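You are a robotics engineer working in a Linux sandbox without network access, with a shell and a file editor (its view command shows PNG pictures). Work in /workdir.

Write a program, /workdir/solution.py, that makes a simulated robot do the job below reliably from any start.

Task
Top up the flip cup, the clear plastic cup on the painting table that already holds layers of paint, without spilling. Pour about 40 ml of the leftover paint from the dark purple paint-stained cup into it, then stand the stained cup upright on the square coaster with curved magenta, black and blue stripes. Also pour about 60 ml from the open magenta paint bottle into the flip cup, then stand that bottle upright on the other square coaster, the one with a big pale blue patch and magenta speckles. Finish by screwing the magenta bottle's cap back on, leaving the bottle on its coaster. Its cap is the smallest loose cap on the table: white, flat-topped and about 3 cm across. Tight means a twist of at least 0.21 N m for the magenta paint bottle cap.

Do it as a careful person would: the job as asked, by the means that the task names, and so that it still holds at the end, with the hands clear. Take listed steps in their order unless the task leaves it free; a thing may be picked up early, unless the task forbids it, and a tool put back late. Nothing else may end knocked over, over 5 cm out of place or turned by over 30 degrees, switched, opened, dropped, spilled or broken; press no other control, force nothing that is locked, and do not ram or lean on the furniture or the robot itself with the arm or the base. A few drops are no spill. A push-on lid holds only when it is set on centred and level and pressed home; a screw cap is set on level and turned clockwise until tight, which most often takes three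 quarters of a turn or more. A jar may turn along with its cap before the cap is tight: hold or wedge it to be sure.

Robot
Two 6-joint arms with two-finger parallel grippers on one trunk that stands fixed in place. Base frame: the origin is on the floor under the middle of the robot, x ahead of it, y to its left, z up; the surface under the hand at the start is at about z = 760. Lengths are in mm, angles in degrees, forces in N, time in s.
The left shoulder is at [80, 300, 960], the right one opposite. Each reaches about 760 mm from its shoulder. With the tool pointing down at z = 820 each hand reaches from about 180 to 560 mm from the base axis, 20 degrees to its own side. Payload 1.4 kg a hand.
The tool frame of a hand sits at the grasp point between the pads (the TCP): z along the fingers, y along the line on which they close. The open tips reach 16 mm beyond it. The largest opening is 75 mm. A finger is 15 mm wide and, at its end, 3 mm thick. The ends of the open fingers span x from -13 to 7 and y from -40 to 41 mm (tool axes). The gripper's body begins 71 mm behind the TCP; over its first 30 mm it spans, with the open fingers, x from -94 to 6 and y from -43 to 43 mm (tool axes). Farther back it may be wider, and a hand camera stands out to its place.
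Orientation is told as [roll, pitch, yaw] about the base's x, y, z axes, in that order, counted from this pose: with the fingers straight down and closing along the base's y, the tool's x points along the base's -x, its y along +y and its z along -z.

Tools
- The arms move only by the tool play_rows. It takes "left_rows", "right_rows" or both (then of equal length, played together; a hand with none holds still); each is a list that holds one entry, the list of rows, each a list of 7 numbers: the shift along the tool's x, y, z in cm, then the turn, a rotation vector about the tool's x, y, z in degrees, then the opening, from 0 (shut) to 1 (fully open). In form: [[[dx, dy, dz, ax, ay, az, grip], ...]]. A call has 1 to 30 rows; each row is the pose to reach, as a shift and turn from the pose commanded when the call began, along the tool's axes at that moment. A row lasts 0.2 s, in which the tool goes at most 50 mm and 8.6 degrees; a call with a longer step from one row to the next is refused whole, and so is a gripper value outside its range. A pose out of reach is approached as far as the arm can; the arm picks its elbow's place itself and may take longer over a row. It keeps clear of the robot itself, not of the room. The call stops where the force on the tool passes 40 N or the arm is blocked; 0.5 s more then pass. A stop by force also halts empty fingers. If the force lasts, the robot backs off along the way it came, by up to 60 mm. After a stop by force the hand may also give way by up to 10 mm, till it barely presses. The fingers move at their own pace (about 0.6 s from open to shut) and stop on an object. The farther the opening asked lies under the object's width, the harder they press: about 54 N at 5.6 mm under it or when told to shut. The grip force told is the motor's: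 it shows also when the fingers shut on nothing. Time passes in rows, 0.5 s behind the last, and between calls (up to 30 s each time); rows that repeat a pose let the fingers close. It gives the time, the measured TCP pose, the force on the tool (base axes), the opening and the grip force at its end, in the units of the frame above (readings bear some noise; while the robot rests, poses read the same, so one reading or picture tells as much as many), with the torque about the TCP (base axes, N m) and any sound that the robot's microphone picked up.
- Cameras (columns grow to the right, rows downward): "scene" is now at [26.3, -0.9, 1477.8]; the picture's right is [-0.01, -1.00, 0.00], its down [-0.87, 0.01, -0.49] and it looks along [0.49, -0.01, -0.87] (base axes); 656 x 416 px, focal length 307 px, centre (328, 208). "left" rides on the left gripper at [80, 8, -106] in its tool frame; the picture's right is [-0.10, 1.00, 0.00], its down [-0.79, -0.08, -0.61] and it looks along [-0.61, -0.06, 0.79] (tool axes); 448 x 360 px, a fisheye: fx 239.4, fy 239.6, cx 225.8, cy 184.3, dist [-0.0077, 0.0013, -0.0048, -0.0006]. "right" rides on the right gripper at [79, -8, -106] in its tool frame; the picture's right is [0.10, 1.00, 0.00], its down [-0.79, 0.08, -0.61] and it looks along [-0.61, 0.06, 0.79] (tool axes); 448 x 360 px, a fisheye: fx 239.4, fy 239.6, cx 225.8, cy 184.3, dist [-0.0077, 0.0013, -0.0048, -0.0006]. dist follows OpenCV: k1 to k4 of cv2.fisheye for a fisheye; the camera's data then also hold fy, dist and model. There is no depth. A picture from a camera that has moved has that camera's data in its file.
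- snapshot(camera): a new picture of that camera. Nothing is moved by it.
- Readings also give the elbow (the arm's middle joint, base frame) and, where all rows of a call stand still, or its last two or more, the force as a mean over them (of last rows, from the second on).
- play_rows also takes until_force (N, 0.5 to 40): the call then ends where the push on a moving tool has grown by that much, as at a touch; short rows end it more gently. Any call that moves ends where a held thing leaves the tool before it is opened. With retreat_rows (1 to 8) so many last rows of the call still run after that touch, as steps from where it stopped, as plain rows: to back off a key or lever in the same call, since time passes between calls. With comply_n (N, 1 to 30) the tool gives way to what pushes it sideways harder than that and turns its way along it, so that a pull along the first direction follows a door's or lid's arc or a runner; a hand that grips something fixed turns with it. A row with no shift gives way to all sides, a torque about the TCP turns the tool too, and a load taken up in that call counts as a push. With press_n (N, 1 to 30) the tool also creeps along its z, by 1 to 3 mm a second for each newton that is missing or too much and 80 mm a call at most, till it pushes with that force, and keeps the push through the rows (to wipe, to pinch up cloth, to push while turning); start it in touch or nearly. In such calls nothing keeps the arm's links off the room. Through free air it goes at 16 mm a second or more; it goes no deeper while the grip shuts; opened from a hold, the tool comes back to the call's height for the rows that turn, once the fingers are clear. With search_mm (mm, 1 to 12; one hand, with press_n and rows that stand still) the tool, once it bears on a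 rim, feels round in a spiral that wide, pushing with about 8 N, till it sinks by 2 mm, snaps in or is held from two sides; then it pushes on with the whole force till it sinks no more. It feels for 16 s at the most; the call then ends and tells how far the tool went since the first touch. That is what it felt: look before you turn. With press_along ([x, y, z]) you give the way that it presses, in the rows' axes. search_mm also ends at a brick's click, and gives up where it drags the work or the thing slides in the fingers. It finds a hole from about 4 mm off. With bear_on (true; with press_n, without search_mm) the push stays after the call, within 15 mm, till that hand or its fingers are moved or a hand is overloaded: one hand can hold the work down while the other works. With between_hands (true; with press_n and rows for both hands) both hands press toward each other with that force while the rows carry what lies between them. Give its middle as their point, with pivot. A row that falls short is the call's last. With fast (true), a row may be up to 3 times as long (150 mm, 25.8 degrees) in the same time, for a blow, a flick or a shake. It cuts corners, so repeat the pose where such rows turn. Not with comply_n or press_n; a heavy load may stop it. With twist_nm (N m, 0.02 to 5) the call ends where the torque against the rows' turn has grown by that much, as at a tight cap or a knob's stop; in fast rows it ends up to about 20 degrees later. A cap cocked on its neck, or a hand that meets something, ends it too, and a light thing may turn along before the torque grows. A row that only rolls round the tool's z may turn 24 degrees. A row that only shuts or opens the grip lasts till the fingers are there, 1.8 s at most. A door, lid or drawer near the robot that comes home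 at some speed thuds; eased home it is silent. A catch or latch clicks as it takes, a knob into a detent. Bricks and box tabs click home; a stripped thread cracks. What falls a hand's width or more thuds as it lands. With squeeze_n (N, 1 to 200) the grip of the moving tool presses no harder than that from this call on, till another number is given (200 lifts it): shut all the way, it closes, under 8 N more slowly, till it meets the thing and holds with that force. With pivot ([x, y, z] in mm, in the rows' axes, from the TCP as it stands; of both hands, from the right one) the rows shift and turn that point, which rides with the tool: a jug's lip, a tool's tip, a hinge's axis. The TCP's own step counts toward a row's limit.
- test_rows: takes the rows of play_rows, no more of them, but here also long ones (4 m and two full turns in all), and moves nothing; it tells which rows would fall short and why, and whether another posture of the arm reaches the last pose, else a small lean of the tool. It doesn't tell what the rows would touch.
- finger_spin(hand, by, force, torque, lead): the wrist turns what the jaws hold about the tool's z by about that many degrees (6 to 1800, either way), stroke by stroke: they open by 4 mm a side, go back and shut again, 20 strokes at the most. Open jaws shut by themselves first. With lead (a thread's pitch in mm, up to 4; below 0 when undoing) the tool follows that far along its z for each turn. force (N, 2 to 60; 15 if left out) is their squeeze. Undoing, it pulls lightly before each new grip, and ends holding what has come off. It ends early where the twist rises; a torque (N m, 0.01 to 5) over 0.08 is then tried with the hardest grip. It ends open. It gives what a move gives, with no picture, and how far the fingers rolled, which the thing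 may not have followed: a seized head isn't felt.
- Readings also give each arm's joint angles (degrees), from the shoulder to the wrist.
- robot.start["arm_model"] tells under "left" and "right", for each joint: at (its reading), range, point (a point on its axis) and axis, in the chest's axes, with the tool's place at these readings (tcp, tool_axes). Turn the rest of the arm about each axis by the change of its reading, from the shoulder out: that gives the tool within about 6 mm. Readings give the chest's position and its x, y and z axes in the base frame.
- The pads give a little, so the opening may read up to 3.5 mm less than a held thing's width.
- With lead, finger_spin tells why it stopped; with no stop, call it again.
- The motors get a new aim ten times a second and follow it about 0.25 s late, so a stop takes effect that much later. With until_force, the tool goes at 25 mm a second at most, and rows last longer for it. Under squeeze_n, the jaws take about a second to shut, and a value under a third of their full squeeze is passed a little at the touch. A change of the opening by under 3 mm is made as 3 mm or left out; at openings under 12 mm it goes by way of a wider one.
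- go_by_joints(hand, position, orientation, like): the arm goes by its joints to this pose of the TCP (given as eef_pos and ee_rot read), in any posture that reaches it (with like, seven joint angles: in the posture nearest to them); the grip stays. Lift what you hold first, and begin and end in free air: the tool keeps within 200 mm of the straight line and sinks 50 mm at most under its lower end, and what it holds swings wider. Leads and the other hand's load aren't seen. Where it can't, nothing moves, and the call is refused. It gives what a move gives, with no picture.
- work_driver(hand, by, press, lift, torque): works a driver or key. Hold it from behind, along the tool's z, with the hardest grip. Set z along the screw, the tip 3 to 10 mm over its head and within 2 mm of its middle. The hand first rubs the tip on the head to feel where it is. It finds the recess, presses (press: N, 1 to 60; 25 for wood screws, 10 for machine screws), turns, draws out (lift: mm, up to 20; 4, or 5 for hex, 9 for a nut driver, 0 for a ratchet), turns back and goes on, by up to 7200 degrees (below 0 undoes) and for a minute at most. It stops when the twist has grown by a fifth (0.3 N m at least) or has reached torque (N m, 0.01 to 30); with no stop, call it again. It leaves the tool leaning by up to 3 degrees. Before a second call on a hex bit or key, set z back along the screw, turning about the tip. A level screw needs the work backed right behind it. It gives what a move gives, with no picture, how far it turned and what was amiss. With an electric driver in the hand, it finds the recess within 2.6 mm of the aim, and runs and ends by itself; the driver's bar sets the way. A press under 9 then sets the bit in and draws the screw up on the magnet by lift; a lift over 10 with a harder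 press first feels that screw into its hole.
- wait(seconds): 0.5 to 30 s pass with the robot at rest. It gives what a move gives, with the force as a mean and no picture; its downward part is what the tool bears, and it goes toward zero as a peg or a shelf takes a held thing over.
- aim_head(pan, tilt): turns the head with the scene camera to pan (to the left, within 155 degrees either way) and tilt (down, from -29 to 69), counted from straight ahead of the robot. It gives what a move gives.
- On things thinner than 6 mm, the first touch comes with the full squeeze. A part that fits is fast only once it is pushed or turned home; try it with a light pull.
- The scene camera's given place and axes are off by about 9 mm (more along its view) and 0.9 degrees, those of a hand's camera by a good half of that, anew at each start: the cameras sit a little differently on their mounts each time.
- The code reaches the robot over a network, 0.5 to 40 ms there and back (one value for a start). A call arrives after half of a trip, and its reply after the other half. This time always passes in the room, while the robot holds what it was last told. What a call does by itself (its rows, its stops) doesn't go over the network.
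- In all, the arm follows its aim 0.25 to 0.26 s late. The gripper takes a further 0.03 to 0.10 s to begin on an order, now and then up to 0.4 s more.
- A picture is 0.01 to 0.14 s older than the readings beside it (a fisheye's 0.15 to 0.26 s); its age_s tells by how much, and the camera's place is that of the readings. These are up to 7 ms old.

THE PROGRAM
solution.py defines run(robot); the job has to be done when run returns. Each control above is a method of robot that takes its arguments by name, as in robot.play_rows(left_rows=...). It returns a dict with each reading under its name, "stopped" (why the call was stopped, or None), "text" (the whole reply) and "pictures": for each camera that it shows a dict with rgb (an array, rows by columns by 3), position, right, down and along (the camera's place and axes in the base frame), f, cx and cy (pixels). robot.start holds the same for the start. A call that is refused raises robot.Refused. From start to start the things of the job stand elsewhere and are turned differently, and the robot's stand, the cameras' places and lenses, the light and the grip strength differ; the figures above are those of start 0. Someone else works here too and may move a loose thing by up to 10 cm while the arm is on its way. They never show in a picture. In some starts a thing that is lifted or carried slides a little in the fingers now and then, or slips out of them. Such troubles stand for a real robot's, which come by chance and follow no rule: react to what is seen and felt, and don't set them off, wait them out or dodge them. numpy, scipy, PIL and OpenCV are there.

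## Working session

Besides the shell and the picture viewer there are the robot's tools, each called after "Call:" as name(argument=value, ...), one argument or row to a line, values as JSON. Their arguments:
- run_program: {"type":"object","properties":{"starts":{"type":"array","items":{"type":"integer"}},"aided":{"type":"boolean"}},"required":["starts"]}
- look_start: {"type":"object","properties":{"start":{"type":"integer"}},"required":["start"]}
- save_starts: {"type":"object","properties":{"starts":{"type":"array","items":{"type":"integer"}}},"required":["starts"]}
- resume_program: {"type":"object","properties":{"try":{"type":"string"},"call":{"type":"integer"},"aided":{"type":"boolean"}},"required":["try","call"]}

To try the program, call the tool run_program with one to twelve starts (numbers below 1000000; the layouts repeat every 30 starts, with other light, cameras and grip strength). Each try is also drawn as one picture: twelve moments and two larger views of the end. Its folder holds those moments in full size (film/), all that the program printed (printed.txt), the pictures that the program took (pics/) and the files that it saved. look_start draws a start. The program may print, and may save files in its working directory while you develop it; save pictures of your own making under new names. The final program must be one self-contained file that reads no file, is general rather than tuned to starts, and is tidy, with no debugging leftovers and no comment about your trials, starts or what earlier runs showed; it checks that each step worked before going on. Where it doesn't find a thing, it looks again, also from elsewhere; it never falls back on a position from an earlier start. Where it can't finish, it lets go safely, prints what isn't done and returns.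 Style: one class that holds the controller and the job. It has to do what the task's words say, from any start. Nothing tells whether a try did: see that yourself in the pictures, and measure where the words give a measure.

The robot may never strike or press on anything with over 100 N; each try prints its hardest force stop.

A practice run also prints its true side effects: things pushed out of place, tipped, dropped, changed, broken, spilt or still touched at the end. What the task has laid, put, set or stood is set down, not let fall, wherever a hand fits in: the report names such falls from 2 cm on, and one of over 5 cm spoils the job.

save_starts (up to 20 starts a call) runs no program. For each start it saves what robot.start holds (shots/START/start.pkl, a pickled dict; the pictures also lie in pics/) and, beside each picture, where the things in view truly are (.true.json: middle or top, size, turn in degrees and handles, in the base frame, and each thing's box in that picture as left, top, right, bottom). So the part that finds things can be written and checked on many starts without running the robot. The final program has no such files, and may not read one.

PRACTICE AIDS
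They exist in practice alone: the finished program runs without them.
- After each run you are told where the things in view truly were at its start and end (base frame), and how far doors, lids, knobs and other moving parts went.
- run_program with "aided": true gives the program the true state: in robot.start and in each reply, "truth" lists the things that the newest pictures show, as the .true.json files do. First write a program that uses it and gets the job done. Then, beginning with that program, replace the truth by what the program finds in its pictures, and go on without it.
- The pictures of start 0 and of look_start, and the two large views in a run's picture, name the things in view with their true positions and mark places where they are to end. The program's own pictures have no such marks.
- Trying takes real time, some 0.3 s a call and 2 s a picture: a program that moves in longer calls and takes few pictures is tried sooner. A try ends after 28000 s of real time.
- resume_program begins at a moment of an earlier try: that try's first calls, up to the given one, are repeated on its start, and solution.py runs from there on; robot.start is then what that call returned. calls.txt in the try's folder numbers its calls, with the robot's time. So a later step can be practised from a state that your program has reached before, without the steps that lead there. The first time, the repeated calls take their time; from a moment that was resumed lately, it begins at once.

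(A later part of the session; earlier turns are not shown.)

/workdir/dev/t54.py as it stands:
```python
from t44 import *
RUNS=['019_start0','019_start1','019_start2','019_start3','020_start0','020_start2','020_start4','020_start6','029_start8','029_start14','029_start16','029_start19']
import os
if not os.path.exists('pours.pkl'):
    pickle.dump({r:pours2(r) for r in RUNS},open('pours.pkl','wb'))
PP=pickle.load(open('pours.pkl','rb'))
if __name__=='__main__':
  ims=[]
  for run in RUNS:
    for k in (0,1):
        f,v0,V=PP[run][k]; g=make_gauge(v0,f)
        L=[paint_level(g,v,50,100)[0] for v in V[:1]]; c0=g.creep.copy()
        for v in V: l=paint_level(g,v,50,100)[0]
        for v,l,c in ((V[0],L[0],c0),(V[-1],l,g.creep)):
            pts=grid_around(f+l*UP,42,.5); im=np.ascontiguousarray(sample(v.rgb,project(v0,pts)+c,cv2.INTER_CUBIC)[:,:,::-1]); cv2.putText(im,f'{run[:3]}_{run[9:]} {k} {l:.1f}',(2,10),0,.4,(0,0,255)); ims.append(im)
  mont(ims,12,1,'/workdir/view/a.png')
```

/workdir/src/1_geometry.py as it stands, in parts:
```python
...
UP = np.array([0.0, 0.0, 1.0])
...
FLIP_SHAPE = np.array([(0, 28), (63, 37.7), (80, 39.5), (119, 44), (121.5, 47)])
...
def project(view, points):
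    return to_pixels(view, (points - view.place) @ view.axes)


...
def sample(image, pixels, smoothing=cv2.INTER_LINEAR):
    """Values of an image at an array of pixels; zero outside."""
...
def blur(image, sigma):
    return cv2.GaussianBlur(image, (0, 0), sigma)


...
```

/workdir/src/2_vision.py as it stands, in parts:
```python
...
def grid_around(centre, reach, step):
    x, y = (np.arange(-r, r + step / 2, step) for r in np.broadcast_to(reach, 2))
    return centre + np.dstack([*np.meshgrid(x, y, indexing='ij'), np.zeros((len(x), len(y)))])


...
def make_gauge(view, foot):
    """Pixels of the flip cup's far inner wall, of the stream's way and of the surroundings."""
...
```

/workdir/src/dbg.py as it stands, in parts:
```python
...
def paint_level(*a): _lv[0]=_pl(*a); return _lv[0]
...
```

```bash
cd /workdir/dev; ls -lt | head -24; for f in t41 t42 t45 t46 t47; do echo "#### $f"; cut -c1-220 $f.py | head -40; done
```

```text
total 528776
-rw-r--r-- 1 agent agent      1517 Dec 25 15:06 t55.py
-rw-r--r-- 1 agent agent 540627455 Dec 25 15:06 pours.pkl
-rw-r--r-- 1 agent agent       890 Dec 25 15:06 t54.py
-rw-r--r-- 1 agent agent       451 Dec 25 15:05 t51.py
-rw-r--r-- 1 agent agent       956 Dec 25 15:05 t53.py
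-rw-r--r-- 1 agent agent      1081 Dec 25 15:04 t52.py
-rw-r--r-- 1 agent agent       315 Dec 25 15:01 t50.py
-rw-r--r-- 1 agent agent      1688 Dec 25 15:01 own.pkl
-rw-r--r-- 1 agent agent       564 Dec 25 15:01 t49.py
-rw-r--r-- 1 agent agent       715 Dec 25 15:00 t42.py
-rw-r--r-- 1 agent agent       304 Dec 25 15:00 pl.sh
-rw-r--r-- 1 agent agent       701 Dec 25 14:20 ed.py
-rw-r--r-- 1 agent agent      1682 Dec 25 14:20 t48.py
-rw-r--r-- 1 agent agent       548 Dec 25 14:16 t47.py
-rw-r--r-- 1 agent agent      4335 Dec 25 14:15 fake.py
-rw-r--r-- 1 agent agent       726 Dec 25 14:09 t46.py
-rw-r--r-- 1 agent agent       803 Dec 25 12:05 t45.py
drwxr-xr-x 2 agent agent      4096 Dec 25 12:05 src_v20
-rw-r--r-- 1 agent agent      2128 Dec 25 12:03 t44.py
-rw-r--r-- 1 agent agent       698 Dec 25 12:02 t43.py
-rw-r--r-- 1 agent agent       257 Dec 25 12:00 rec.py
-rw-r--r-- 1 agent agent      1313 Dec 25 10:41 mkreplay.py
-rw-r--r-- 1 agent agent       993 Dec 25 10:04 replay.py
#### t41
from sv import *
E=[]; SHAPES["cap"]=np.array([(0,15.7),(17,15.7)])
for s,j,V,T in surveys():
    for v in V: v.level=58
    some=[V[0]]+V[1:][1::2]
    j.things={k:j.search(k,some,np.r_[T[k]['centre'][:2],760.],20)[0] for k in ('cup','bottle','flip cup')}
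    j.things.update({k:np.r_[T[k]['centre'][:2],760.] for k in PATTERNS})
    f,m=j.search('cap',some,*WORKSPACE)
    E.append(np.r_[(f-T['cap']['centre']-j.things['cup']+T['cup']['centre'])[:2],m*10])
print(np.array(E).T)
#### t42
from lv import *
ims=[]
for run in ('029_start8','029_start19','029_start16'):
    f,v0,V=pours(run)[1]
    n=len(V); print(run,n,v0.level)
    for v in [V[0]]+V[15:23] if run!='029_start16' else [V[0]]+V[16:23]+[V[-1]]:
        im=crop(v,f+90*UP,170,200)[::-1,::-1].copy(); cv2.putText(im,f'v{v.n} {v.tilt:.0f}',(2,10),0,.4,(0,0,255)); ims.append(im)
    while len(ims)%9: ims.append(ims[-1]*0)
    F=sorted(glob.glob(f'/workdir/runs/{run}/v*scene_look.pkl'))
    for g in [F[0]]+F[-16::2]:
        v,d=loadv(g); im=crop(v,f+70*UP,170,200); cv2.putText(im,g.split('/')[-1][:4]+f" t{d['t']:.0f}",(2,10),0,.4,(0,0,255)); ims.append(im)
    while len(ims)%9: ims.append(ims[-1]*0)
mont(ims,9,1,'/workdir/view/a.png')
#### t45
from t44 import *
for pat in sys.argv[1:]:
   for run in sorted(glob.glob('/workdir/runs/'+pat)):
    for k,(f,v0,V) in enumerate(pours2(run.split('/')[-1])):
        g=make_gauge(v0,f); R=[]
        for v in V:
            l=paint_level(g,v,50,100)[0]
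            side,h,(p,A),w=v.h
            mask=v0.open.copy()
            hide(mask,v,p+(h.foot+(skin(SHAPES[h.name])*1.04)@h.axes.T)@A.T)
            ball=ring(12)@v.axes.T
            for s in arm_spheres(side,np.zeros((4,3)),p,A,w)[:HAND_SPHERES]: hide(mask,v,s[:3]+ball*(s[3]+6))
            R.append((v.tilt,l,stream_shows(g,v,mask)))
        R=np.array(R); i0=int(np.argmax(R[:,1]>R[0,1]+.9)) or 18
        print(run[14:],k,round(v0.level,1),round(R[0,1],1),''.join('.x'[int(s)] for s in R[:i0,2]),'|',''.join('.x'[int(s)] for s in R[i0:,2]))
#### t46
import re,glob,numpy as np
np.set_printoptions(precision=1,suppress=True)
def arr(s): return np.array(s.split(),float)
for f in sorted(glob.glob('runs/020*/log.txt')):
    az=None
    for l in open(f):
        m=re.search(r'== seat_cap (\S+)',l)
        if m: az=np.radians(float(m[1])); H=np.array([[np.cos(az),np.sin(az),0],[-np.sin(az),np.cos(az),0],[0,0,1]]); print(f,m[1])
        m=re.search(r'mouth \[(.*?)\] d .*? rel \[(.*?)\] true rel \[(.*?)\] tilts (\d+) (\d+)',l)
        if m: print('   mouth z',arr(m[1])[2],'true-est (fwd,left,up)',H@(arr(m[3])-arr(m[2])),m[4],m[5])
        m=re.search(r'lowered \[(.*?)\] (\[.*?\]) true rel \[(.*?)\]',l)
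        if m: print('   LOW est',H@arr(m[1]),'true',H@arr(m[3]),m[2])
#### t47
from fake import *
j=Fake(*layout(*eval(sys.argv[1])))
try:
    j.pour('left','cup'); j.stand_on('left','cup','striped coaster'); j.pour('right','bottle'); j.stand_on('right','bottle','pale coaster'); j.close_bottle(); print(j.joints('left'),j.pose('left')[0]); j.inspect()
except RuntimeError as e: print(e)
print(j.notes,j.things)
for s in SIGN: print(s,j.joints(s),j.pose(s)[0],j.clearance(s,[j.joints(s)]))
p,a=j.pose('left')
for r in (10,30,50,80,110,180): q=j.joints_for('left',(p+r*UP,a)); print(r,q,joint_margin(q),j.clearance('left',[q]))
```

```bash
ls /tmp/bash_jobs.*/ | wc -l; cd /tmp/bash_jobs.*/ && ls -t | head -3 && ls $(ls -t | head -1); grep -l "ML_PER_MM" */* 2>/dev/null | xargs ls -ltr | head; cd /workdir; for r in runs/0[12]*; do echo $r $(stat -c %y $r/solution.py | cut -c12-16) $(grep -c ML_PER_MM $r/solution.py) $(tail -2 $r/printed.txt | tr '\n' ' ' | cut -c1-100); done | tail -32
```

```text
1
3ae46a0356df
pid
stderr
stdout
waiter
total 4
drwx------ 2 agent agent 4096 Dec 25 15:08 3ae46a0356df
runs/015_start18 06:24 0 140 145 89 63 146 177 102 79
runs/015_start2 06:22 0 141 152 85 65 132 142 100 77
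runs/015_start6 06:23 0 151 160 72 46 153 191 104 66
runs/015_start7 06:22 0 149 157 89 58 144 166 118 58
runs/015_start8 06:24 0 130 162 74 46 135 176 110 76
runs/015_start9 06:23 0 129 178 85 46 133 175 128 65
runs/016_start1 06:41 0 RuntimeError: the left hand has no clear way
runs/017_start0 06:57 0 Trouble in standing the cup on its coaster: the right hand was stopped: out of reach Not done: stand
runs/017_start1 06:57 0 Trouble in standing the cup on its coaster: the right hand was stopped: out of reach Not done: stand
runs/017_start2 06:57 0 Trouble in standing the cup on its coaster: the right hand was stopped: out of reach Not done: stand
runs/017_start3 06:57 0 Trouble in standing the cup on its coaster: the right hand was stopped: out of reach Not done: stand
runs/018_start0 07:22 0
runs/019_start0 07:25 0 The job is done.
runs/019_start1 07:25 0 Trouble in screwing the cap on: the left hand has no clear way Not done: screwing the cap on
runs/019_start2 07:25 0 Trouble in screwing the cap on: the cap slipped out of the fingers Not done: screwing the cap on
runs/019_start3 07:25 0 Trouble in screwing the cap on: the cap slipped out of the fingers Not done: screwing the cap on
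runs/020_start0 09:00 0 The job is done.
runs/020_start2 09:00 0 The job is done.
runs/020_start4 09:00 0 The job is done.
runs/020_start6 09:00 0 The job is done.
runs/021_start6 10:01 0 ~~~~~~~~~~~~~^^^^^^^^^^ KeyError: 'time_s'
runs/022_start6 10:04 0 67 0.0 -0.03 | 69 0.2 -0.17 | 71 0.0 -0.42 | 73 0.1 -0.44 | 75 0.0 -0.27 | 77 0.1 -0.5 | 79 0.0 -0.3
runs/023_start6 10:10 0 169 0.0 0.01 | 171 0.1 0.1 | 173 0.0 0.36 | 175 0.2 0.37 | 177 0.0 -0.21 | 179 0.1 -0.21 | 181 0.0 -
runs/024_start2 10:42 0 020_start2 62 -0.6 -0.6 -0.6 -0.6 -0.6 -0.6 0.2 0.1 -0.3 0.0 0.0 0.0 0.0
runs/025_start2 10:49 0 020_start2 162 0.5 0.5 0.5 0.5 0.3 0.1 0.6 0.4 0.4 -0.4 -0.3 -0.3 -0.3
runs/026_start0 11:14 0 020_start0 67 -0.6 -0.6 -0.6 -0.5 -0.5 -0.5 -0.4 -0.0 -0.4 -0.2 -0.3 -0.3 -0.3
runs/027_start0 11:22 0 020_start0 169 0.4 0.4 0.4 0.5 0.5 0.1 0.1 -0.1 -0.1 -0.6 -0.6 -0.6 -0.6
runs/028_start4 12:07 5
runs/029_start14 14:22 5 Trouble in pouring from the bottle: 61 ml from the bottle are still missing Not done: pouring from t
runs/029_start16 14:22 5 The cap is tight after 263 degrees, at about 0.33 N m. The job is done.
runs/029_start19 14:22 5 The cap is tight after 264 degrees, at about 0.32 N m. The job is done.
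runs/029_start8 14:22 5 The cap is tight after 265 degrees, at about 0.34 N m. The job is done.
```

```bash
cd /workdir; for r in 022_start6 024_start2 026_start0; do echo "#### $r"; tail -32 runs/$r/solution.py | cut -c1-200; done; for r in 022_start6 023_start6 024_start2 025_start2 026_start0 027_start0; do echo "## $r"; cut -c1-700 runs/$r/printed.txt | tail -5; done; cat dev/replay.py dev/mkreplay.py
```

```text
#### 022_start6
import pickle, time, numpy as np
from scipy.spatial.transform import Rotation
RUN,FIRST,LAST,SIDE,SHIFT='020_start6',66,115,'left',[48,57,10]
def run(robot):
    R=[]; f=open(f'/workdir/runs/{RUN}/record.pkl','rb')
    try:
        while 1: R.append(pickle.load(f))
    except EOFError: pass
    A=Rotation.from_euler('xyz',robot.start[SIDE+'_ee_rot'],degrees=True).as_matrix()@np.diag([-1.,1,-1])
    d=A.T@np.array(SHIFT)/10
    r=robot.play_rows(**{SIDE+'_rows':[[[*(d*k/8),0,0,0,0] for k in range(1,9)]]})
    t0=r['time_s']-R[FIRST-2][3]['time_s']
    for n,tool,a,rep in R[FIRST:LAST]:
        if tool=='snapshot': continue
        r=getattr(robot,tool)(**a)
        lag=rep['time_s']+t0-r['time_s']
        if lag>0: time.sleep(lag)
        e=Rotation.from_euler('xyz',r[SIDE+'_ee_rot'],degrees=True)*Rotation.from_euler('xyz',rep[SIDE+'_ee_rot'],degrees=True).inv()
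        h=np.array(SHIFT[:2])/np.hypot(*SHIFT[:2])
        print(n,round(lag,2),round(float(e.as_rotvec(degrees=True)@[h[1],-h[0],0]),2),end=' | ')
#### 024_start2
import pickle, time, numpy as np
from scipy.spatial.transform import Rotation
T={119.4: ('020_start0', 67, 114, 'left', [53, 53, 10]), 238.0: ('020_start0', 169, 238, 'right', [-7, -75, 10]), 113.5: ('020_start2', 62, 107, 'left', [48, 57, 10]), 230.2: ('020_start2', 162, 239, 
def run(robot):
    RUN,FIRST,LAST,SIDE,SHIFT=T[min(T,key=lambda t:abs(t-robot.start['time_s']))]; print(RUN,FIRST)
    R=[]; f=open(f'/workdir/runs/{RUN}/record.pkl','rb')
    try:
        while 1: R.append(pickle.load(f))
    except EOFError: pass
    A=Rotation.from_euler('xyz',robot.start[SIDE+'_ee_rot'],degrees=True).as_matrix()@np.diag([-1.,1,-1])
    d=A.T@np.array(SHIFT)/10
    r=robot.play_rows(**{SIDE+'_rows':[[[*(d*k/8),0,0,0,0] for k in range(1,9)]]})
    t0=r['time_s']-R[FIRST-2][3]['time_s']
    for n,tool,a,rep in R[FIRST:LAST]:
        if tool=='snapshot': continue
        r=getattr(robot,tool)(**a)
        lag=rep['time_s']+t0-r['time_s']
        if lag>0: time.sleep(lag)
        e=Rotation.from_euler('xyz',r[SIDE+'_ee_rot'],degrees=True)*Rotation.from_euler('xyz',rep[SIDE+'_ee_rot'],degrees=True).inv()
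        h=np.array(SHIFT[:2])/np.hypot(*SHIFT[:2])
        n>LAST-26 and print(round(float(e.as_rotvec(degrees=True)@[h[1],-h[0],0]),1),end=' ')
#### 026_start0
import pickle, time, numpy as np
from scipy.spatial.transform import Rotation
T={119.4: ('020_start0', 67, 114, 'left', [53, 53, 10]), 238.0: ('020_start0', 169, 238, 'right', [-7, -75, 10]), 113.5: ('020_start2', 62, 107, 'left', [48, 57, 10]), 230.2: ('020_start2', 162, 239, 
def run(robot):
    RUN,FIRST,LAST,SIDE,SHIFT=T[min(T,key=lambda t:abs(t-robot.start['time_s']))]; print(RUN,FIRST)
    R=[]; f=open(f'/workdir/runs/{RUN}/record.pkl','rb')
    try:
        while 1: R.append(pickle.load(f))
    except EOFError: pass
    A=Rotation.from_euler('xyz',robot.start[SIDE+'_ee_rot'],degrees=True).as_matrix()@np.diag([-1.,1,-1])
    d=A.T@np.array(SHIFT)/10
    r=robot.play_rows(**{SIDE+'_rows':[[[*(d*k/8),0,0,0,0] for k in range(1,9)]]})
    t0=r['time_s']-R[FIRST-2][3]['time_s']
    for n,tool,a,rep in R[FIRST:LAST]:
        if tool=='snapshot': continue
        r=getattr(robot,tool)(**a)
        lag=rep['time_s']+t0-r['time_s']
        if lag>0: time.sleep(lag)
        e=Rotation.from_euler('xyz',r[SIDE+'_ee_rot'],degrees=True)*Rotation.from_euler('xyz',rep[SIDE+'_ee_rot'],degrees=True).inv()
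        h=np.array(SHIFT[:2])/np.hypot(*SHIFT[:2])
        n>LAST-26 and print(round(float(e.as_rotvec(degrees=True)@[h[1],-h[0],0]),1),end=' ')
## 022_start6
67 0.0 -0.03 | 69 0.2 -0.17 | 71 0.0 -0.42 | 73 0.1 -0.44 | 75 0.0 -0.27 | 77 0.1 -0.5 | 79 0.0 -0.3 | 81 0.1 -0.03 | 83 0.1 -0.14 | 85 0.1 -0.16 | 87 0.1 -0.49 | 89 -0.0 -0.49 | 91 0.1 -0.49 | 93 0.0 -0.49 | 95 0.1 -0.41 | 97 0.1 -0.41 | 99 0.0 -0.27 | 101 0.2 -0.14 | 103 0.0 -0.14 | 105 0.1 -0.13 | 107 0.0 -0.33 | 109 0.1 0.44 | 110 0.0 0.58 | 112 0.0 0.58 | 114 0.2 0.58 | 
## 023_start6
169 0.0 0.01 | 171 0.1 0.1 | 173 0.0 0.36 | 175 0.2 0.37 | 177 0.0 -0.21 | 179 0.1 -0.21 | 181 0.0 -0.1 | 183 0.3 -0.31 | 185 0.0 -0.07 | 187 0.1 -0.03 | 189 0.0 0.07 | 191 0.1 -0.23 | 193 0.0 -0.13 | 195 0.2 -0.13 | 197 -0.0 0.01 | 199 0.1 -0.14 | 201 0.0 0.3 | 203 0.1 -0.21 | 205 0.0 0.05 | 207 0.1 0.05 | 209 0.1 0.05 | 211 -0.0 0.05 | 213 0.1 0.05 | 215 0.1 0.05 | 217 0.0 0.05 | 219 0.1 0.05 | 221 -0.0 -0.05 | 223 0.1 0.01 | 225 0.1 -0.07 | 227 0.1 0.01 | 229 0.0 -0.34 | 230 0.0 -0.34 | 
## 024_start2
020_start2 62
-0.6 -0.6 -0.6 -0.6 -0.6 -0.6 0.2 0.1 -0.3 0.0 0.0 0.0 0.0 
## 025_start2
020_start2 162
0.5 0.5 0.5 0.5 0.3 0.1 0.6 0.4 0.4 -0.4 -0.3 -0.3 -0.3 
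## 026_start0
020_start0 67
-0.6 -0.6 -0.6 -0.5 -0.5 -0.5 -0.4 -0.0 -0.4 -0.2 -0.3 -0.3 -0.3 
## 027_start0
020_start0 169
0.4 0.4 0.4 0.5 0.5 0.1 0.1 -0.1 -0.1 -0.6 -0.6 -0.6 -0.6 
import pickle, time, numpy as np
from scipy.spatial.transform import Rotation
RUN,FIRST,LAST,SIDE,SHIFT=__ARGS__
def run(robot):
    R=[]; f=open(f'/workdir/runs/{RUN}/record.pkl','rb')
    try:
        while 1: R.append(pickle.load(f))
    except EOFError: pass
    A=Rotation.from_euler('xyz',robot.start[SIDE+'_ee_rot'],degrees=True).as_matrix()@np.diag([-1.,1,-1])
    d=A.T@np.array(SHIFT)/10
    r=robot.play_rows(**{SIDE+'_rows':[[[*(d*k/8),0,0,0,0] for k in range(1,9)]]})
    t0=r['time_s']-R[FIRST-2][3]['time_s']
    for n,tool,a,rep in R[FIRST:LAST]:
        if tool=='snapshot': continue
        r=getattr(robot,tool)(**a)
        lag=rep['time_s']+t0-r['time_s']
        if lag>0: time.sleep(lag)
        e=Rotation.from_euler('xyz',r[SIDE+'_ee_rot'],degrees=True)*Rotation.from_euler('xyz',rep[SIDE+'_ee_rot'],degrees=True).inv()
        h=np.array(SHIFT[:2])/np.hypot(*SHIFT[:2])
        print(n,round(lag,2),round(float(e.as_rotvec(degrees=True)@[h[1],-h[0],0]),2),end=' | ')
import re,sys,numpy as np
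T={}
for run in sys.argv[1:]:
    L=open(f'../runs/{run}/log.txt').read().split('\n'); cur=None; out=[]
    for l in L:
        m=re.match(r'\[(\d+) (\d+)\]\s+(.*)',l)
        if not m: continue
        n,t,x=int(m[1]),int(m[2]),m[3]
        if x.startswith('== pour'): cur=dict(side=x.split()[2],calls=[]); out.append(cur)
        if x.startswith('-> plan_pour'): cur['to']=float(x.split(',')[1].split(')')[0])
        if x.startswith('pour '): cur['calls'].append((n,t,x))
    for c in out:
        h=-75*np.array([np.cos(np.radians(c['to'])),np.sin(np.radians(c['to']))]); n,t,_=c['calls'][0]
        tt=float(open(f'../runs/{run}/calls.txt').read().split('\n')[n-1].split()[1])
        T[tt]=(run,n,c['calls'][-1][0],c['side'],[round(float(h[0])),round(float(h[1])),10]); print(tt,T[tt],c['calls'][0][2],c['calls'][-1][2])
s=open('replay.py').read().replace('RUN,FIRST,LAST,SIDE,SHIFT=__ARGS__',f'T={T}').replace('def run(robot):\n',"def run(robot):\n    RUN,FIRST,LAST,SIDE,SHIFT=T[min(T,key=lambda t:abs(t-robot.start['time_s']))]; print(RUN,FIRST)\n")
s=s.replace("print(n,round(lag,2),round(float(e.as_rotvec(degrees=True)@[h[1],-h[0],0]),2),end=' | ')","n>LAST-26 and print(round(float(e.as_rotvec(degrees=True)@[h[1],-h[0],0]),1),end=' ')")
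open('../solution.py','w').write(s)
```

```bash
cd /workdir/dev; export OMP_NUM_THREADS=1; cat > t56.py <<'E'
from t54 import *
RISE=np.arange(-3,30,.2); i0=15
def cell_setup(v0,f,L0,R,inner,outer):
    disc=grid_around(np.zeros(3),R,1.0).reshape(-1,3); disc=disc[np.linalg.norm(disc,axis=1)<R]
    pts=disc[None]+(L0+RISE)[:,None,None]*UP
    rays=v0.place-f-pts; at=pts+rays*(FLIP_SHAPE[-1,0]-pts[...,2:])/rays[...,2:]
    r=np.hypot(at[...,0],at[...,1])
    return project(v0,f+pts),r<inner,r>outer
def white(v,S,creep):
    px,direct,behind=S
    x=sample(blur(v.rgb[...,1].astype(np.float32),.6),px+creep); out=np.zeros_like(x)
    top=np.percentile(x[i0],98)
    for w,gain in ((direct,1),(behind,GAIN)):
        if w.any():
            low=np.percentile(x[w][::7],40); out[w]=np.clip((x[w]-low)/max(top-low,10),0,1)
    return out
def cell_level(S,first,v,creep):
    px,direct,behind=S; now=white(v,S,creep)
    w=direct+GAIN*behind; w=w*w[i0]; n=w.sum(1,keepdims=True)+1e-9
    a=now-(now*w).sum(1,keepdims=True)/n; b=first-(first*w).sum(1,keepdims=True)/n
    return (w*a*b).sum(1)/np.sqrt((w*a*a).sum(1)*(w*b*b).sum(1)+1e-9)
GAIN=float(sys.argv[4])
for run in RUNS:
    f,v0,V=PP[run][1]; g=make_gauge(v0,f); L0=paint_level(g,v0,55,80)[0]; S=cell_setup(v0,f,L0,*map(float,sys.argv[1:4])); R=[]; first=white(v0,S,0)[i0]
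    for v in V:
        l=paint_level(g,v,55,100)[0]; c=cell_level(S,first,v,g.creep); r=RISE[c.argmax()]
        R.append((v.tilt,l-L0,r,c.max(),c[np.abs(RISE-r)>5].max()))
    R=np.array(R); i=max(int(np.argmax(R[:,2]>.9))-1,0) if R[:,2].max()>1 else len(R)-3
    print(run[:3],run[9:],'pre %.1f %.1f'%(R[:i,2].min(initial=0),R[:i,2].max(initial=0)),'min %.2f margin %.2f'%(R[:,3].min(),(R[:,3]-R[:,4]).min()),' '.join(f'{c:.1f}' for t,l,c,m,_ in R[i:]),'| wall %.1f'%R[-1,1])
E
for a in "25 41 53 0" "25 41 53 1" "25 39 54 1" "22 39 54 0.6" "28 39 54 1"; do echo "== $a"; python3 t56.py $a; done
```

```text
== 25 41 53 0
019 0 pre -0.4 0.0 min 0.21 margin 0.06 -0.2 2.8 6.0 9.8 -2.4 4.4 9.0 12.8 12.6 14.4 15.4 15.6 15.4 | wall 0.3
019 1 pre 0.0 0.8 min 0.37 margin 0.00 0.4 2.8 -3.0 6.0 19.2 8.4 -3.0 10.4 -3.0 10.8 -1.8 13.6 -2.8 1.2 14.2 14.0 14.0 | wall 16.7
019 2 pre 0.0 0.0 min 0.90 margin 0.38 0.0 1.2 3.2 5.0 6.6 7.4 8.4 8.6 9.6 9.6 11.0 11.2 11.8 13.2 13.2 13.2 | wall 12.9
019 3 pre 0.0 0.2 min 0.89 margin 0.17 0.0 1.6 2.6 4.6 7.2 8.2 9.4 10.2 11.2 11.2 12.0 11.8 13.4 13.4 13.4 13.6 | wall 14.4
020 0 pre 0.0 0.2 min 0.60 margin 0.01 0.0 2.0 4.0 5.6 6.6 7.4 8.6 9.0 8.8 9.8 10.0 10.8 10.2 11.4 13.2 13.8 13.8 13.6 | wall 14.8
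020 2 pre -0.4 0.0 min 0.84 margin 0.21 -0.2 1.0 2.2 3.6 4.8 5.4 6.2 6.8 7.2 7.2 8.4 8.6 8.0 9.6 10.4 10.2 13.4 14.0 13.8 14.0 | wall 14.2
020 4 pre -0.2 0.4 min 0.87 margin 0.20 0.4 1.6 3.0 4.6 6.0 6.6 6.8 8.0 9.0 8.8 9.0 9.8 9.8 10.0 9.8 10.8 11.2 12.2 14.8 15.2 15.2 15.2 | wall 14.4
020 6 pre 0.0 0.2 min 0.79 margin 0.20 0.2 1.6 4.0 5.4 6.0 8.0 9.4 9.4 10.2 11.0 11.0 11.2 11.2 13.8 13.8 13.8 | wall 14.0
029 8 pre 0.0 0.2 min 0.74 margin 0.08 0.0 1.6 2.6 4.6 5.4 12.2 17.6 | wall 0.3
029 14 pre -0.2 0.0 min 0.86 margin 0.17 -0.2 -0.2 -1.0 | wall -0.6
029 16 pre 0.0 0.2 min 0.89 margin 0.09 0.0 1.0 4.0 5.4 8.0 9.2 10.0 9.4 11.6 13.4 14.2 15.2 15.6 15.4 | wall 13.9
029 19 pre 0.0 0.2 min 0.78 margin 0.16 0.2 1.0 2.2 4.0 5.2 8.0 14.0 18.2 | wall 0.3
== 25 41 53 1
019 0 pre -0.2 0.0 min 0.15 margin 0.00 -0.2 2.4 5.6 9.6 3.0 4.6 9.0 13.2 29.6 29.8 29.8 -3.0 29.8 | wall 0.3
019 1 pre -0.4 0.2 min 0.22 margin 0.01 0.8 2.8 4.8 5.6 19.2 18.8 9.4 10.6 7.8 11.6 20.0 20.0 20.0 20.0 15.0 15.0 15.0 | wall 16.7
019 2 pre 0.0 0.0 min 0.89 margin 0.38 0.0 1.4 3.2 5.0 6.2 7.4 8.2 8.2 9.4 9.2 11.0 11.0 11.6 13.2 13.2 13.2 | wall 12.9
019 3 pre 0.0 0.2 min 0.89 margin 0.17 0.0 1.6 2.6 4.6 7.2 8.2 9.4 10.2 11.2 11.2 12.0 11.8 13.4 13.4 13.4 13.6 | wall 14.4
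020 0 pre 0.0 0.0 min 0.65 margin 0.23 0.0 2.2 3.2 5.4 6.6 7.6 7.8 8.0 8.8 9.8 9.8 10.6 10.2 11.4 13.0 13.6 14.0 13.6 | wall 14.8
020 2 pre -0.6 0.0 min 0.85 margin 0.21 0.6 2.0 3.2 4.4 5.0 6.0 6.6 6.8 6.6 8.2 8.4 7.8 9.4 10.4 10.0 13.2 14.0 13.8 14.0 | wall 14.2
020 4 pre -2.2 0.8 min 0.72 margin 0.20 0.8 2.2 3.0 5.0 6.2 7.6 7.4 8.4 8.8 9.6 9.6 10.6 10.6 10.6 10.6 11.8 11.8 13.2 14.8 15.6 15.0 15.8 | wall 14.4
020 6 pre 0.0 0.2 min 0.80 margin 0.30 0.2 2.0 4.2 5.6 6.8 8.4 9.4 9.6 10.2 11.0 11.0 11.2 11.4 13.8 13.8 13.8 | wall 14.0
029 8 pre 0.0 0.2 min 0.74 margin 0.08 0.2 1.6 2.6 5.0 5.6 12.2 17.4 | wall 0.3
029 14 pre -0.2 0.0 min 0.86 margin 0.17 -0.2 -0.2 -1.0 | wall -0.6
029 16 pre 0.0 0.2 min 0.89 margin 0.09 0.2 1.0 4.0 5.4 8.0 9.2 10.0 9.4 11.6 13.4 14.2 15.2 15.6 15.4 | wall 13.9
029 19 pre 0.0 0.2 min 0.78 margin 0.16 0.2 1.0 2.2 4.0 5.2 8.0 14.0 18.2 | wall 0.3
== 25 39 54 1
019 0 pre -0.2 0.0 min 0.26 margin 0.05 -0.2 2.4 5.4 9.4 1.8 4.2 8.2 12.4 29.8 29.8 -3.0 -3.0 -3.0 | wall 0.3
019 1 pre -0.2 0.2 min 0.17 margin 0.01 0.6 2.8 5.2 5.6 18.8 7.8 10.0 10.6 23.0 11.8 22.6 13.4 22.8 23.8 15.6 15.6 15.6 | wall 16.7
019 2 pre 0.0 0.0 min 0.77 margin 0.40 0.0 1.4 3.4 5.0 6.4 7.6 8.4 8.6 9.4 9.4 11.0 11.2 11.8 13.2 13.2 13.2 | wall 12.9
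019 3 pre 0.0 0.2 min 0.89 margin 0.14 0.0 1.6 2.6 4.6 7.4 8.2 9.6 10.4 11.4 11.2 12.0 12.0 13.6 13.6 13.6 13.6 | wall 14.4
020 0 pre 0.0 0.2 min 0.59 margin 0.26 0.0 2.2 3.4 5.4 6.6 7.8 7.6 8.4 8.8 10.0 10.0 10.4 9.8 11.4 13.2 13.4 14.2 13.8 | wall 14.8
020 2 pre -0.4 0.0 min 0.68 margin 0.02 0.6 2.0 3.2 4.4 5.0 6.0 6.6 6.8 6.8 8.4 8.4 7.8 14.2 10.4 10.2 13.8 14.0 13.8 14.0 | wall 14.2
020 4 pre -3.0 0.4 min 0.63 margin 0.23 -0.4 1.0 0.0 -0.4 0.0 0.0 -0.4 -0.4 -1.4 0.2 0.8 1.2 2.6 3.0 5.2 6.4 7.8 7.6 9.0 9.0 9.6 9.6 10.6 10.6 10.6 10.6 11.6 11.6 12.8 14.6 14.6 14.0 14.8 | wall 14.4
020 6 pre 0.0 0.2 min 0.60 margin 0.32 0.2 2.0 4.0 5.4 6.4 8.4 9.4 9.4 10.2 11.0 11.0 11.2 11.2 13.8 14.0 13.8 | wall 14.0
029 8 pre 0.0 0.2 min 0.74 margin 0.11 0.2 1.8 2.8 5.0 6.2 12.2 17.8 | wall 0.3
029 14 pre -0.4 0.0 min 0.88 margin 0.18 -0.4 -0.4 -0.6 | wall -0.6
029 16 pre 0.0 0.0 min 0.88 margin 0.07 0.0 1.0 4.4 5.6 8.2 9.2 10.0 9.0 11.6 13.4 14.0 15.0 15.6 15.4 | wall 13.9
029 19 pre 0.0 0.2 min 0.76 margin 0.17 0.2 1.0 2.2 4.0 5.2 7.8 14.0 18.2 | wall 0.3
== 22 39 54 0.6
019 0 pre -0.2 0.0 min 0.27 margin 0.01 -0.2 2.6 5.8 9.8 1.8 4.4 9.0 13.4 15.2 29.8 18.4 18.4 18.4 | wall 0.3
019 1 pre -0.2 0.0 min 0.34 margin 0.04 0.4 1.4 2.8 21.0 6.2 20.4 18.2 9.0 11.2 6.6 12.0 23.0 13.4 23.0 2.0 15.0 15.2 15.0 | wall 16.7
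019 2 pre 0.0 0.0 min 0.72 margin 0.28 0.0 1.6 3.6 5.0 6.6 8.8 8.6 9.0 9.6 9.8 11.0 10.8 11.8 13.4 13.4 13.4 | wall 12.9
019 3 pre 0.0 0.2 min 0.89 margin 0.15 0.0 1.8 2.6 4.6 7.4 8.2 9.6 10.2 11.2 11.2 12.0 12.0 13.8 13.6 13.6 13.6 | wall 14.4
020 0 pre 0.0 0.0 min 0.49 margin 0.13 0.0 2.2 3.8 5.6 6.6 7.6 7.6 8.8 8.8 9.8 9.8 10.4 9.0 11.4 13.2 13.0 13.8 13.4 | wall 14.8
020 2 pre -0.4 0.0 min 0.68 margin 0.05 0.8 2.2 3.4 4.6 5.2 6.0 6.6 7.0 6.8 8.4 8.6 7.0 13.8 10.4 10.6 14.0 14.0 13.8 14.0 | wall 14.2
020 4 pre -0.2 0.6 min 0.73 margin 0.33 0.8 2.2 3.2 5.0 6.4 7.6 7.6 8.4 9.2 9.8 10.2 10.6 10.6 10.6 10.6 11.6 11.4 12.8 14.6 15.2 15.4 15.2 | wall 14.4
020 6 pre 0.0 0.2 min 0.62 margin 0.32 0.2 2.2 4.4 6.0 6.6 7.8 9.4 8.8 10.4 10.8 11.2 11.4 10.8 13.8 13.8 13.8 | wall 14.0
029 8 pre 0.0 0.2 min 0.80 margin 0.20 0.0 1.8 2.8 5.2 7.2 12.2 17.8 | wall 0.3
029 14 pre -0.4 0.0 min 0.93 margin 0.21 -0.2 -0.2 -0.6 | wall -0.6
029 16 pre 0.0 0.0 min 0.91 margin 0.07 0.0 1.0 4.4 5.4 8.2 9.2 9.8 8.8 11.4 13.4 14.0 15.0 15.6 15.4 | wall 13.9
029 19 pre 0.0 0.4 min 0.79 margin 0.17 0.2 1.0 2.2 4.2 5.8 8.8 13.4 18.8 | wall 0.3
== 28 39 54 1
019 0 pre -0.2 0.0 min 0.11 margin 0.01 -0.2 2.0 4.8 8.2 1.8 4.2 9.0 11.6 29.8 29.8 -3.0 -3.0 -3.0 | wall 0.3
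019 1 pre -0.2 0.2 min 0.17 margin 0.07 0.2 3.4 4.0 6.2 7.8 7.8 9.0 10.0 7.8 11.8 14.0 13.4 14.6 23.6 15.0 15.0 15.0 | wall 16.7
019 2 pre 0.0 0.0 min 0.47 margin 0.07 0.0 2.2 3.4 5.0 6.2 7.0 8.4 7.8 9.8 9.4 11.0 11.4 11.6 13.4 13.6 13.4 | wall 12.9
019 3 pre -0.2 0.2 min 0.85 margin 0.14 0.0 2.0 2.4 4.6 7.2 8.2 9.6 10.4 11.2 11.2 12.0 12.0 13.6 13.6 13.6 13.6 | wall 14.4
020 0 pre 0.0 0.0 min 0.59 margin 0.29 0.0 2.2 3.4 5.2 6.6 7.6 7.6 8.4 8.8 9.6 9.8 10.0 10.0 11.2 13.2 13.4 13.8 13.4 | wall 14.8
020 2 pre -0.8 0.0 min 0.67 margin 0.19 0.4 2.2 3.2 4.6 5.2 6.0 6.8 6.8 6.8 8.4 8.4 7.8 9.2 10.0 9.8 13.2 13.8 13.8 13.8 | wall 14.2
020 4 pre -1.6 0.8 min 0.57 margin 0.20 0.6 1.6 2.6 3.2 5.4 6.8 7.8 7.6 8.8 9.0 9.6 9.6 10.6 10.6 10.6 10.6 11.8 11.4 12.4 14.6 14.8 14.2 14.8 | wall 14.4
020 6 pre 0.0 0.2 min 0.39 margin 0.03 -0.2 1.6 3.6 5.4 6.8 12.8 9.4 15.2 10.0 18.4 11.2 10.6 20.0 14.4 15.8 14.6 | wall 14.0
029 8 pre 0.0 0.2 min 0.74 margin 0.15 0.2 1.6 2.4 4.6 6.2 11.2 17.8 | wall 0.3
029 14 pre -0.4 0.0 min 0.88 margin 0.18 -0.4 -0.4 -0.4 | wall -0.6
029 16 pre 0.0 0.2 min 0.88 margin 0.07 0.0 1.0 4.0 5.8 8.4 9.4 10.2 9.6 11.8 13.6 14.4 15.4 15.6 15.6 | wall 13.9
029 19 pre 0.0 0.0 min 0.67 margin 0.13 0.6 1.6 3.2 4.0 8.0 13.4 17.4 | wall 0.3
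```

```bash
cd /workdir/dev; export OMP_NUM_THREADS=1; cat > t56.py <<'E'
from t54 import *
RISE=np.arange(-3,30,.2); i0=15
def cell_setup(v0,f,L0,R,inner):
    disc=grid_around(np.zeros(3),R,1.0).reshape(-1,3); disc=disc[np.linalg.norm(disc,axis=1)<R]
    pts=disc[None]+(L0+RISE)[:,None,None]*UP
    rays=v0.place-f-pts; at=pts+rays*(FLIP_SHAPE[-1,0]-pts[...,2:])/rays[...,2:]
    r=np.hypot(at[...,0],at[...,1])
    return SimpleNamespace(px=project(v0,f+pts),direct=r<inner,total=np.zeros(len(disc)),count=np.zeros(len(disc)),rise=0)
def cell_level(S,v,creep):
    now=sample(blur(v.rgb[...,1].astype(np.float32),.6),S.px+creep)
    now=now/np.percentile(v.rgb[...,1],70)
    if not S.count.any(): k=i0; c=np.ones(len(RISE))
    else:
        first=S.total/(S.count+1e-9); w=S.direct&(S.count>0); n=w.sum(1,keepdims=True)+1e-9
        a=now-(now*w).sum(1,keepdims=True)/n; b=first-(first*w).sum(1,keepdims=True)/n
        c=(w*a*b).sum(1)/np.sqrt((w*a*a).sum(1)*(w*b*b).sum(1)+1e-9)
        k=np.argmax(c*(RISE>S.rise-2.5)*(RISE<S.rise+9))
    if c[k]>GOOD:
        S.rise=RISE[k]; w=S.direct[k]*(S.count<KEEP); S.total+=now[k]*w; S.count+=w
    return RISE[k],c[k]
GOOD=float(sys.argv[3]); KEEP=int(sys.argv[4])
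for run in RUNS:
    f,v0,V=PP[run][1]; g=make_gauge(v0,f); L0=paint_level(g,v0,55,80)[0]; S=cell_setup(v0,f,L0,*map(float,sys.argv[1:3])); R=[]; cell_level(S,v0,0)
    for v in V:
        l=paint_level(g,v,55,100)[0]; R.append((v.tilt,l-L0,*cell_level(S,v,g.creep)))
    R=np.array(R); i=max(int(np.argmax(R[:,2]>.9))-1,0) if R[:,2].max()>1 else len(R)-3
    print(run[:3],run[9:],'pre %.1f %.1f'%(R[:i,2].min(initial=0),R[:i,2].max(initial=0)),'min %.2f'%(R[:,3].min()),' '.join(f'{c:.1f}'+('' if m>.7 else f'({m*100:.0f})') for t,l,c,m in R[i:]),'| wall %.1f'%R[-1,1])
E
for a in "25 41 .5 4" "25 41 .5 99" "26 42.5 .5 4" "23 40 .5 4"; do echo "== $a"; python3 t56.py $a; done
```

```text
== 25 41 .5 4
019 0 pre -0.4 0.0 min -0.18 -0.2 2.8 6.0 9.4(66) 12.4(64) 13.6(52) 15.6(56) 20.2(42) 22.0(24) 24.4(21) 24.4(1) -3.0(-17) -3.0(-18) | wall 0.3
019 1 pre 0.0 0.8 min 0.54 0.8 2.2 2.2(54) 4.6 4.6(55) 6.4 6.8 8.6 8.0 10.2 10.2 10.8 12.8 12.8 13.4 13.4 13.4 | wall 16.7
019 2 pre 0.0 0.0 min 0.93 0.0 1.0 3.2 5.0 6.6 7.6 8.6 8.6 9.6 9.6 11.0 11.0 12.0 13.2 13.2 13.2 | wall 12.9
019 3 pre 0.0 0.2 min 0.91 0.0 1.6 2.6 4.6 7.2 8.2 9.4 10.2 11.2 11.2 11.8 11.8 13.6 13.4 13.4 13.4 | wall 14.4
020 0 pre 0.0 0.2 min 0.81 0.0 2.0 4.0 5.4 6.6 7.4 7.8 8.6 8.6 9.6 9.6 10.4 11.2 11.4 13.0 13.6 13.6 13.6 | wall 14.8
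020 2 pre -0.4 0.0 min 0.89 0.8 2.0 3.4 4.8 5.4 6.0 6.8 7.0 7.0 8.4 8.6 8.6 9.8 10.4 9.8 13.2 13.8 13.8 13.8 | wall 14.2
020 4 pre -0.4 0.2 min 0.89 -0.2 1.4 3.0 4.4 5.8 6.4 6.2 8.0 8.6 8.6 8.8 9.8 9.6 9.6 9.6 10.8 10.6 12.2 14.4 15.0 15.0 15.0 | wall 14.4
020 6 pre 0.0 0.2 min 0.84 0.2 1.4 4.0 5.4 6.4 7.8 9.2 9.6 10.2 11.0 11.0 11.4 11.8 13.6 13.6 13.6 | wall 14.0
029 8 pre 0.0 0.2 min 0.74 -0.2 1.4 2.4 4.6 5.0 11.6 16.8 | wall 0.3
029 14 pre -0.4 0.0 min 0.90 -0.4 -0.4 -0.8 | wall -0.6
029 16 pre 0.0 0.2 min 0.88 0.2 1.0 4.2 5.6 8.6 9.8 10.4 10.0 12.0 13.6 14.6 15.6 15.8 15.6 | wall 13.9
029 19 pre 0.0 0.2 min 0.83 0.2 1.0 2.2 4.0 5.2 7.8 13.8 18.2 | wall 0.3
== 25 41 .5 99
019 0 pre -0.4 0.0 min 0.04 -0.2 2.8 6.0 9.4(66) 12.4(65) 14.0(54) 16.4(58) 20.6(47) 22.6(26) 25.2(26) 25.2(6) 25.2(4) 25.2(4) | wall 0.3
019 1 pre 0.0 0.8 min 0.57 0.8 2.2 2.2(57) 4.6 4.6(61) 6.2 7.0 8.6 8.0 10.2 10.2 10.4 12.0 12.0 13.0 13.0 13.0 | wall 16.7
019 2 pre 0.0 0.0 min 0.94 0.0 1.0 3.2 5.0 6.4 7.6 8.4 8.6 9.6 9.6 10.8 11.0 11.8 13.0 13.0 13.2 | wall 12.9
019 3 pre 0.0 0.2 min 0.91 0.2 1.8 2.8 4.6 7.2 8.2 9.4 10.2 11.2 11.2 12.0 12.0 13.6 13.4 13.4 13.4 | wall 14.4
020 0 pre 0.0 0.2 min 0.80 0.0 2.0 4.0 5.4 6.6 7.4 7.8 8.6 8.6 9.6 9.6 10.4 11.2 11.4 13.0 13.6 13.6 13.6 | wall 14.8
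020 2 pre -0.4 0.0 min 0.90 0.8 2.0 3.4 4.6 5.4 6.0 6.8 7.0 7.0 8.2 8.4 8.4 9.6 10.2 9.8 13.2 13.8 13.6 13.8 | wall 14.2
020 4 pre -0.4 0.2 min 0.90 -0.2 1.4 3.0 4.4 5.8 6.4 6.2 7.8 8.6 8.6 8.6 9.6 9.6 9.8 9.6 11.0 10.6 12.2 14.2 15.0 15.0 15.0 | wall 14.4
020 6 pre 0.0 0.2 min 0.86 0.0 1.4 3.8 5.2 6.2 7.6 9.0 9.4 9.8 10.8 10.8 11.2 11.6 13.4 13.4 13.4 | wall 14.0
029 8 pre 0.0 0.2 min 0.76 -0.2 1.4 2.4 4.4 5.0 11.6 16.8 | wall 0.3
029 14 pre -0.4 0.0 min 0.91 -0.4 -0.4 -0.8 | wall -0.6
029 16 pre 0.0 0.2 min 0.88 0.2 1.0 4.4 5.6 8.6 10.0 10.4 10.0 12.0 13.8 14.6 15.6 15.8 15.6 | wall 13.9
029 19 pre 0.0 0.2 min 0.83 0.2 1.0 2.2 4.0 5.2 8.0 13.8 18.2 | wall 0.3
== 26 42.5 .5 4
019 0 pre -0.2 0.0 min -0.14 -0.2 2.8 5.8 9.2(65) 11.4(62) 12.0(59) 14.6(56) 19.2(41) 21.6(23) 23.4(20) 23.4(1) -3.0(-14) -3.0(-14) | wall 0.3
019 1 pre 0.0 0.6 min 0.64 0.6 2.2 2.2(65) 4.6 5.0(64) 6.8 7.0 9.2 8.4 10.4 10.6 11.2 12.8 13.0 13.8 13.8 13.8 | wall 16.7
019 2 pre 0.0 0.0 min 0.94 0.0 1.2 3.2 5.2 6.6 7.6 8.4 8.4 9.6 9.6 11.0 11.0 12.0 13.0 13.0 13.2 | wall 12.9
019 3 pre 0.0 0.0 min 0.90 0.0 1.2 2.4 4.4 7.0 7.8 9.2 10.0 11.0 11.0 11.6 11.6 13.2 13.2 13.2 13.2 | wall 14.4
020 0 pre 0.0 0.2 min 0.84 0.0 2.0 4.0 5.2 6.2 7.2 8.0 8.8 8.8 9.6 9.6 10.4 11.2 11.4 13.0 13.6 13.6 13.6 | wall 14.8
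020 2 pre -0.4 0.0 min 0.87 0.6 2.2 3.4 4.8 5.4 6.2 7.0 7.0 7.0 8.4 8.4 8.4 9.8 10.2 9.8 13.2 13.8 13.6 13.8 | wall 14.2
020 4 pre -0.4 0.2 min 0.88 0.0 1.4 2.8 4.4 5.8 6.4 6.6 8.0 8.6 8.6 8.6 9.8 9.6 9.6 9.6 11.0 10.8 12.2 14.2 15.0 15.0 15.0 | wall 14.4
020 6 pre 0.0 0.2 min 0.89 0.0 1.6 4.0 5.4 6.8 8.2 9.4 9.8 10.2 11.2 11.2 11.6 12.0 13.8 13.8 13.6 | wall 14.0
029 8 pre 0.0 0.2 min 0.72 0.0 1.4 2.2 4.2 5.0 11.2 16.8 | wall 0.3
029 14 pre -0.4 0.0 min 0.88 -0.4 -0.4 -0.6 | wall -0.6
029 16 pre 0.0 0.2 min 0.87 0.2 1.0 4.0 5.6 8.4 9.6 10.0 9.8 11.6 13.4 14.2 15.4 15.6 15.4 | wall 13.9
029 19 pre 0.0 0.0 min 0.82 0.8 1.8 3.6 4.8 7.6 13.6 17.8 | wall 0.3
== 23 40 .5 4
019 0 pre -0.4 0.0 min 0.05 -0.2 2.8 6.0 10.0(64) 13.4 16.2(53) 18.6(61) 22.8(50) 24.2(26) 27.4(27) 27.4(8) 27.4(5) 27.4(6) | wall 0.3
019 1 pre 0.0 0.6 min 0.43 0.6 1.0 1.4 2.8 2.8(43) 5.8 6.8(49) 6.4 6.8 9.0 8.2 10.6 10.6 11.0 13.2 13.2(65) 13.6 13.6 13.6 | wall 16.7
019 2 pre 0.0 0.0 min 0.94 0.0 1.2 3.4 5.0 6.6 7.8 8.6 8.8 9.6 9.8 11.0 11.0 12.0 13.2 13.2 13.2 | wall 12.9
019 3 pre 0.0 0.2 min 0.90 0.0 2.0 2.6 4.4 7.2 8.2 9.4 10.2 11.2 11.2 11.8 11.8 13.4 13.4 13.4 13.4 | wall 14.4
020 0 pre 0.0 0.2 min 0.76 0.2 2.0 4.0 5.4 6.6 7.2 7.2 8.6 8.6 9.4 9.4 10.4 10.6 11.4 12.8 13.4 13.4 13.4 | wall 14.8
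020 2 pre -0.4 0.0 min 0.89 -0.2 1.0 2.0 3.4 4.6 5.4 6.2 6.8 7.0 7.0 8.4 8.6 8.4 9.6 10.4 9.8 13.2 13.8 13.6 13.8 | wall 14.2
020 4 pre -0.6 0.2 min 0.90 -0.6 1.2 2.8 4.2 5.4 6.2 6.4 7.6 8.4 8.4 8.6 9.6 9.6 9.8 9.4 10.6 10.4 12.0 14.2 15.0 15.0 14.8 | wall 14.4
020 6 pre 0.0 0.2 min 0.81 0.2 1.6 4.0 5.8 6.4 7.6 9.2 9.4 10.0 11.0 11.0 11.4 11.6 13.6 13.6 13.6 | wall 14.0
029 8 pre 0.0 0.2 min 0.79 0.0 1.6 2.6 5.0 5.8 12.0 17.2 | wall 0.3
029 14 pre -0.4 0.0 min 0.93 -0.4 -0.4 -1.0 | wall -0.6
029 16 pre 0.0 0.2 min 0.89 0.0 1.0 4.4 5.8 8.4 10.0 10.4 9.8 12.0 13.8 14.6 15.6 16.0 15.6 | wall 13.9
029 19 pre 0.0 0.2 min 0.83 0.2 1.0 2.2 4.2 5.6 8.4 13.6 18.8 | wall 0.3
```

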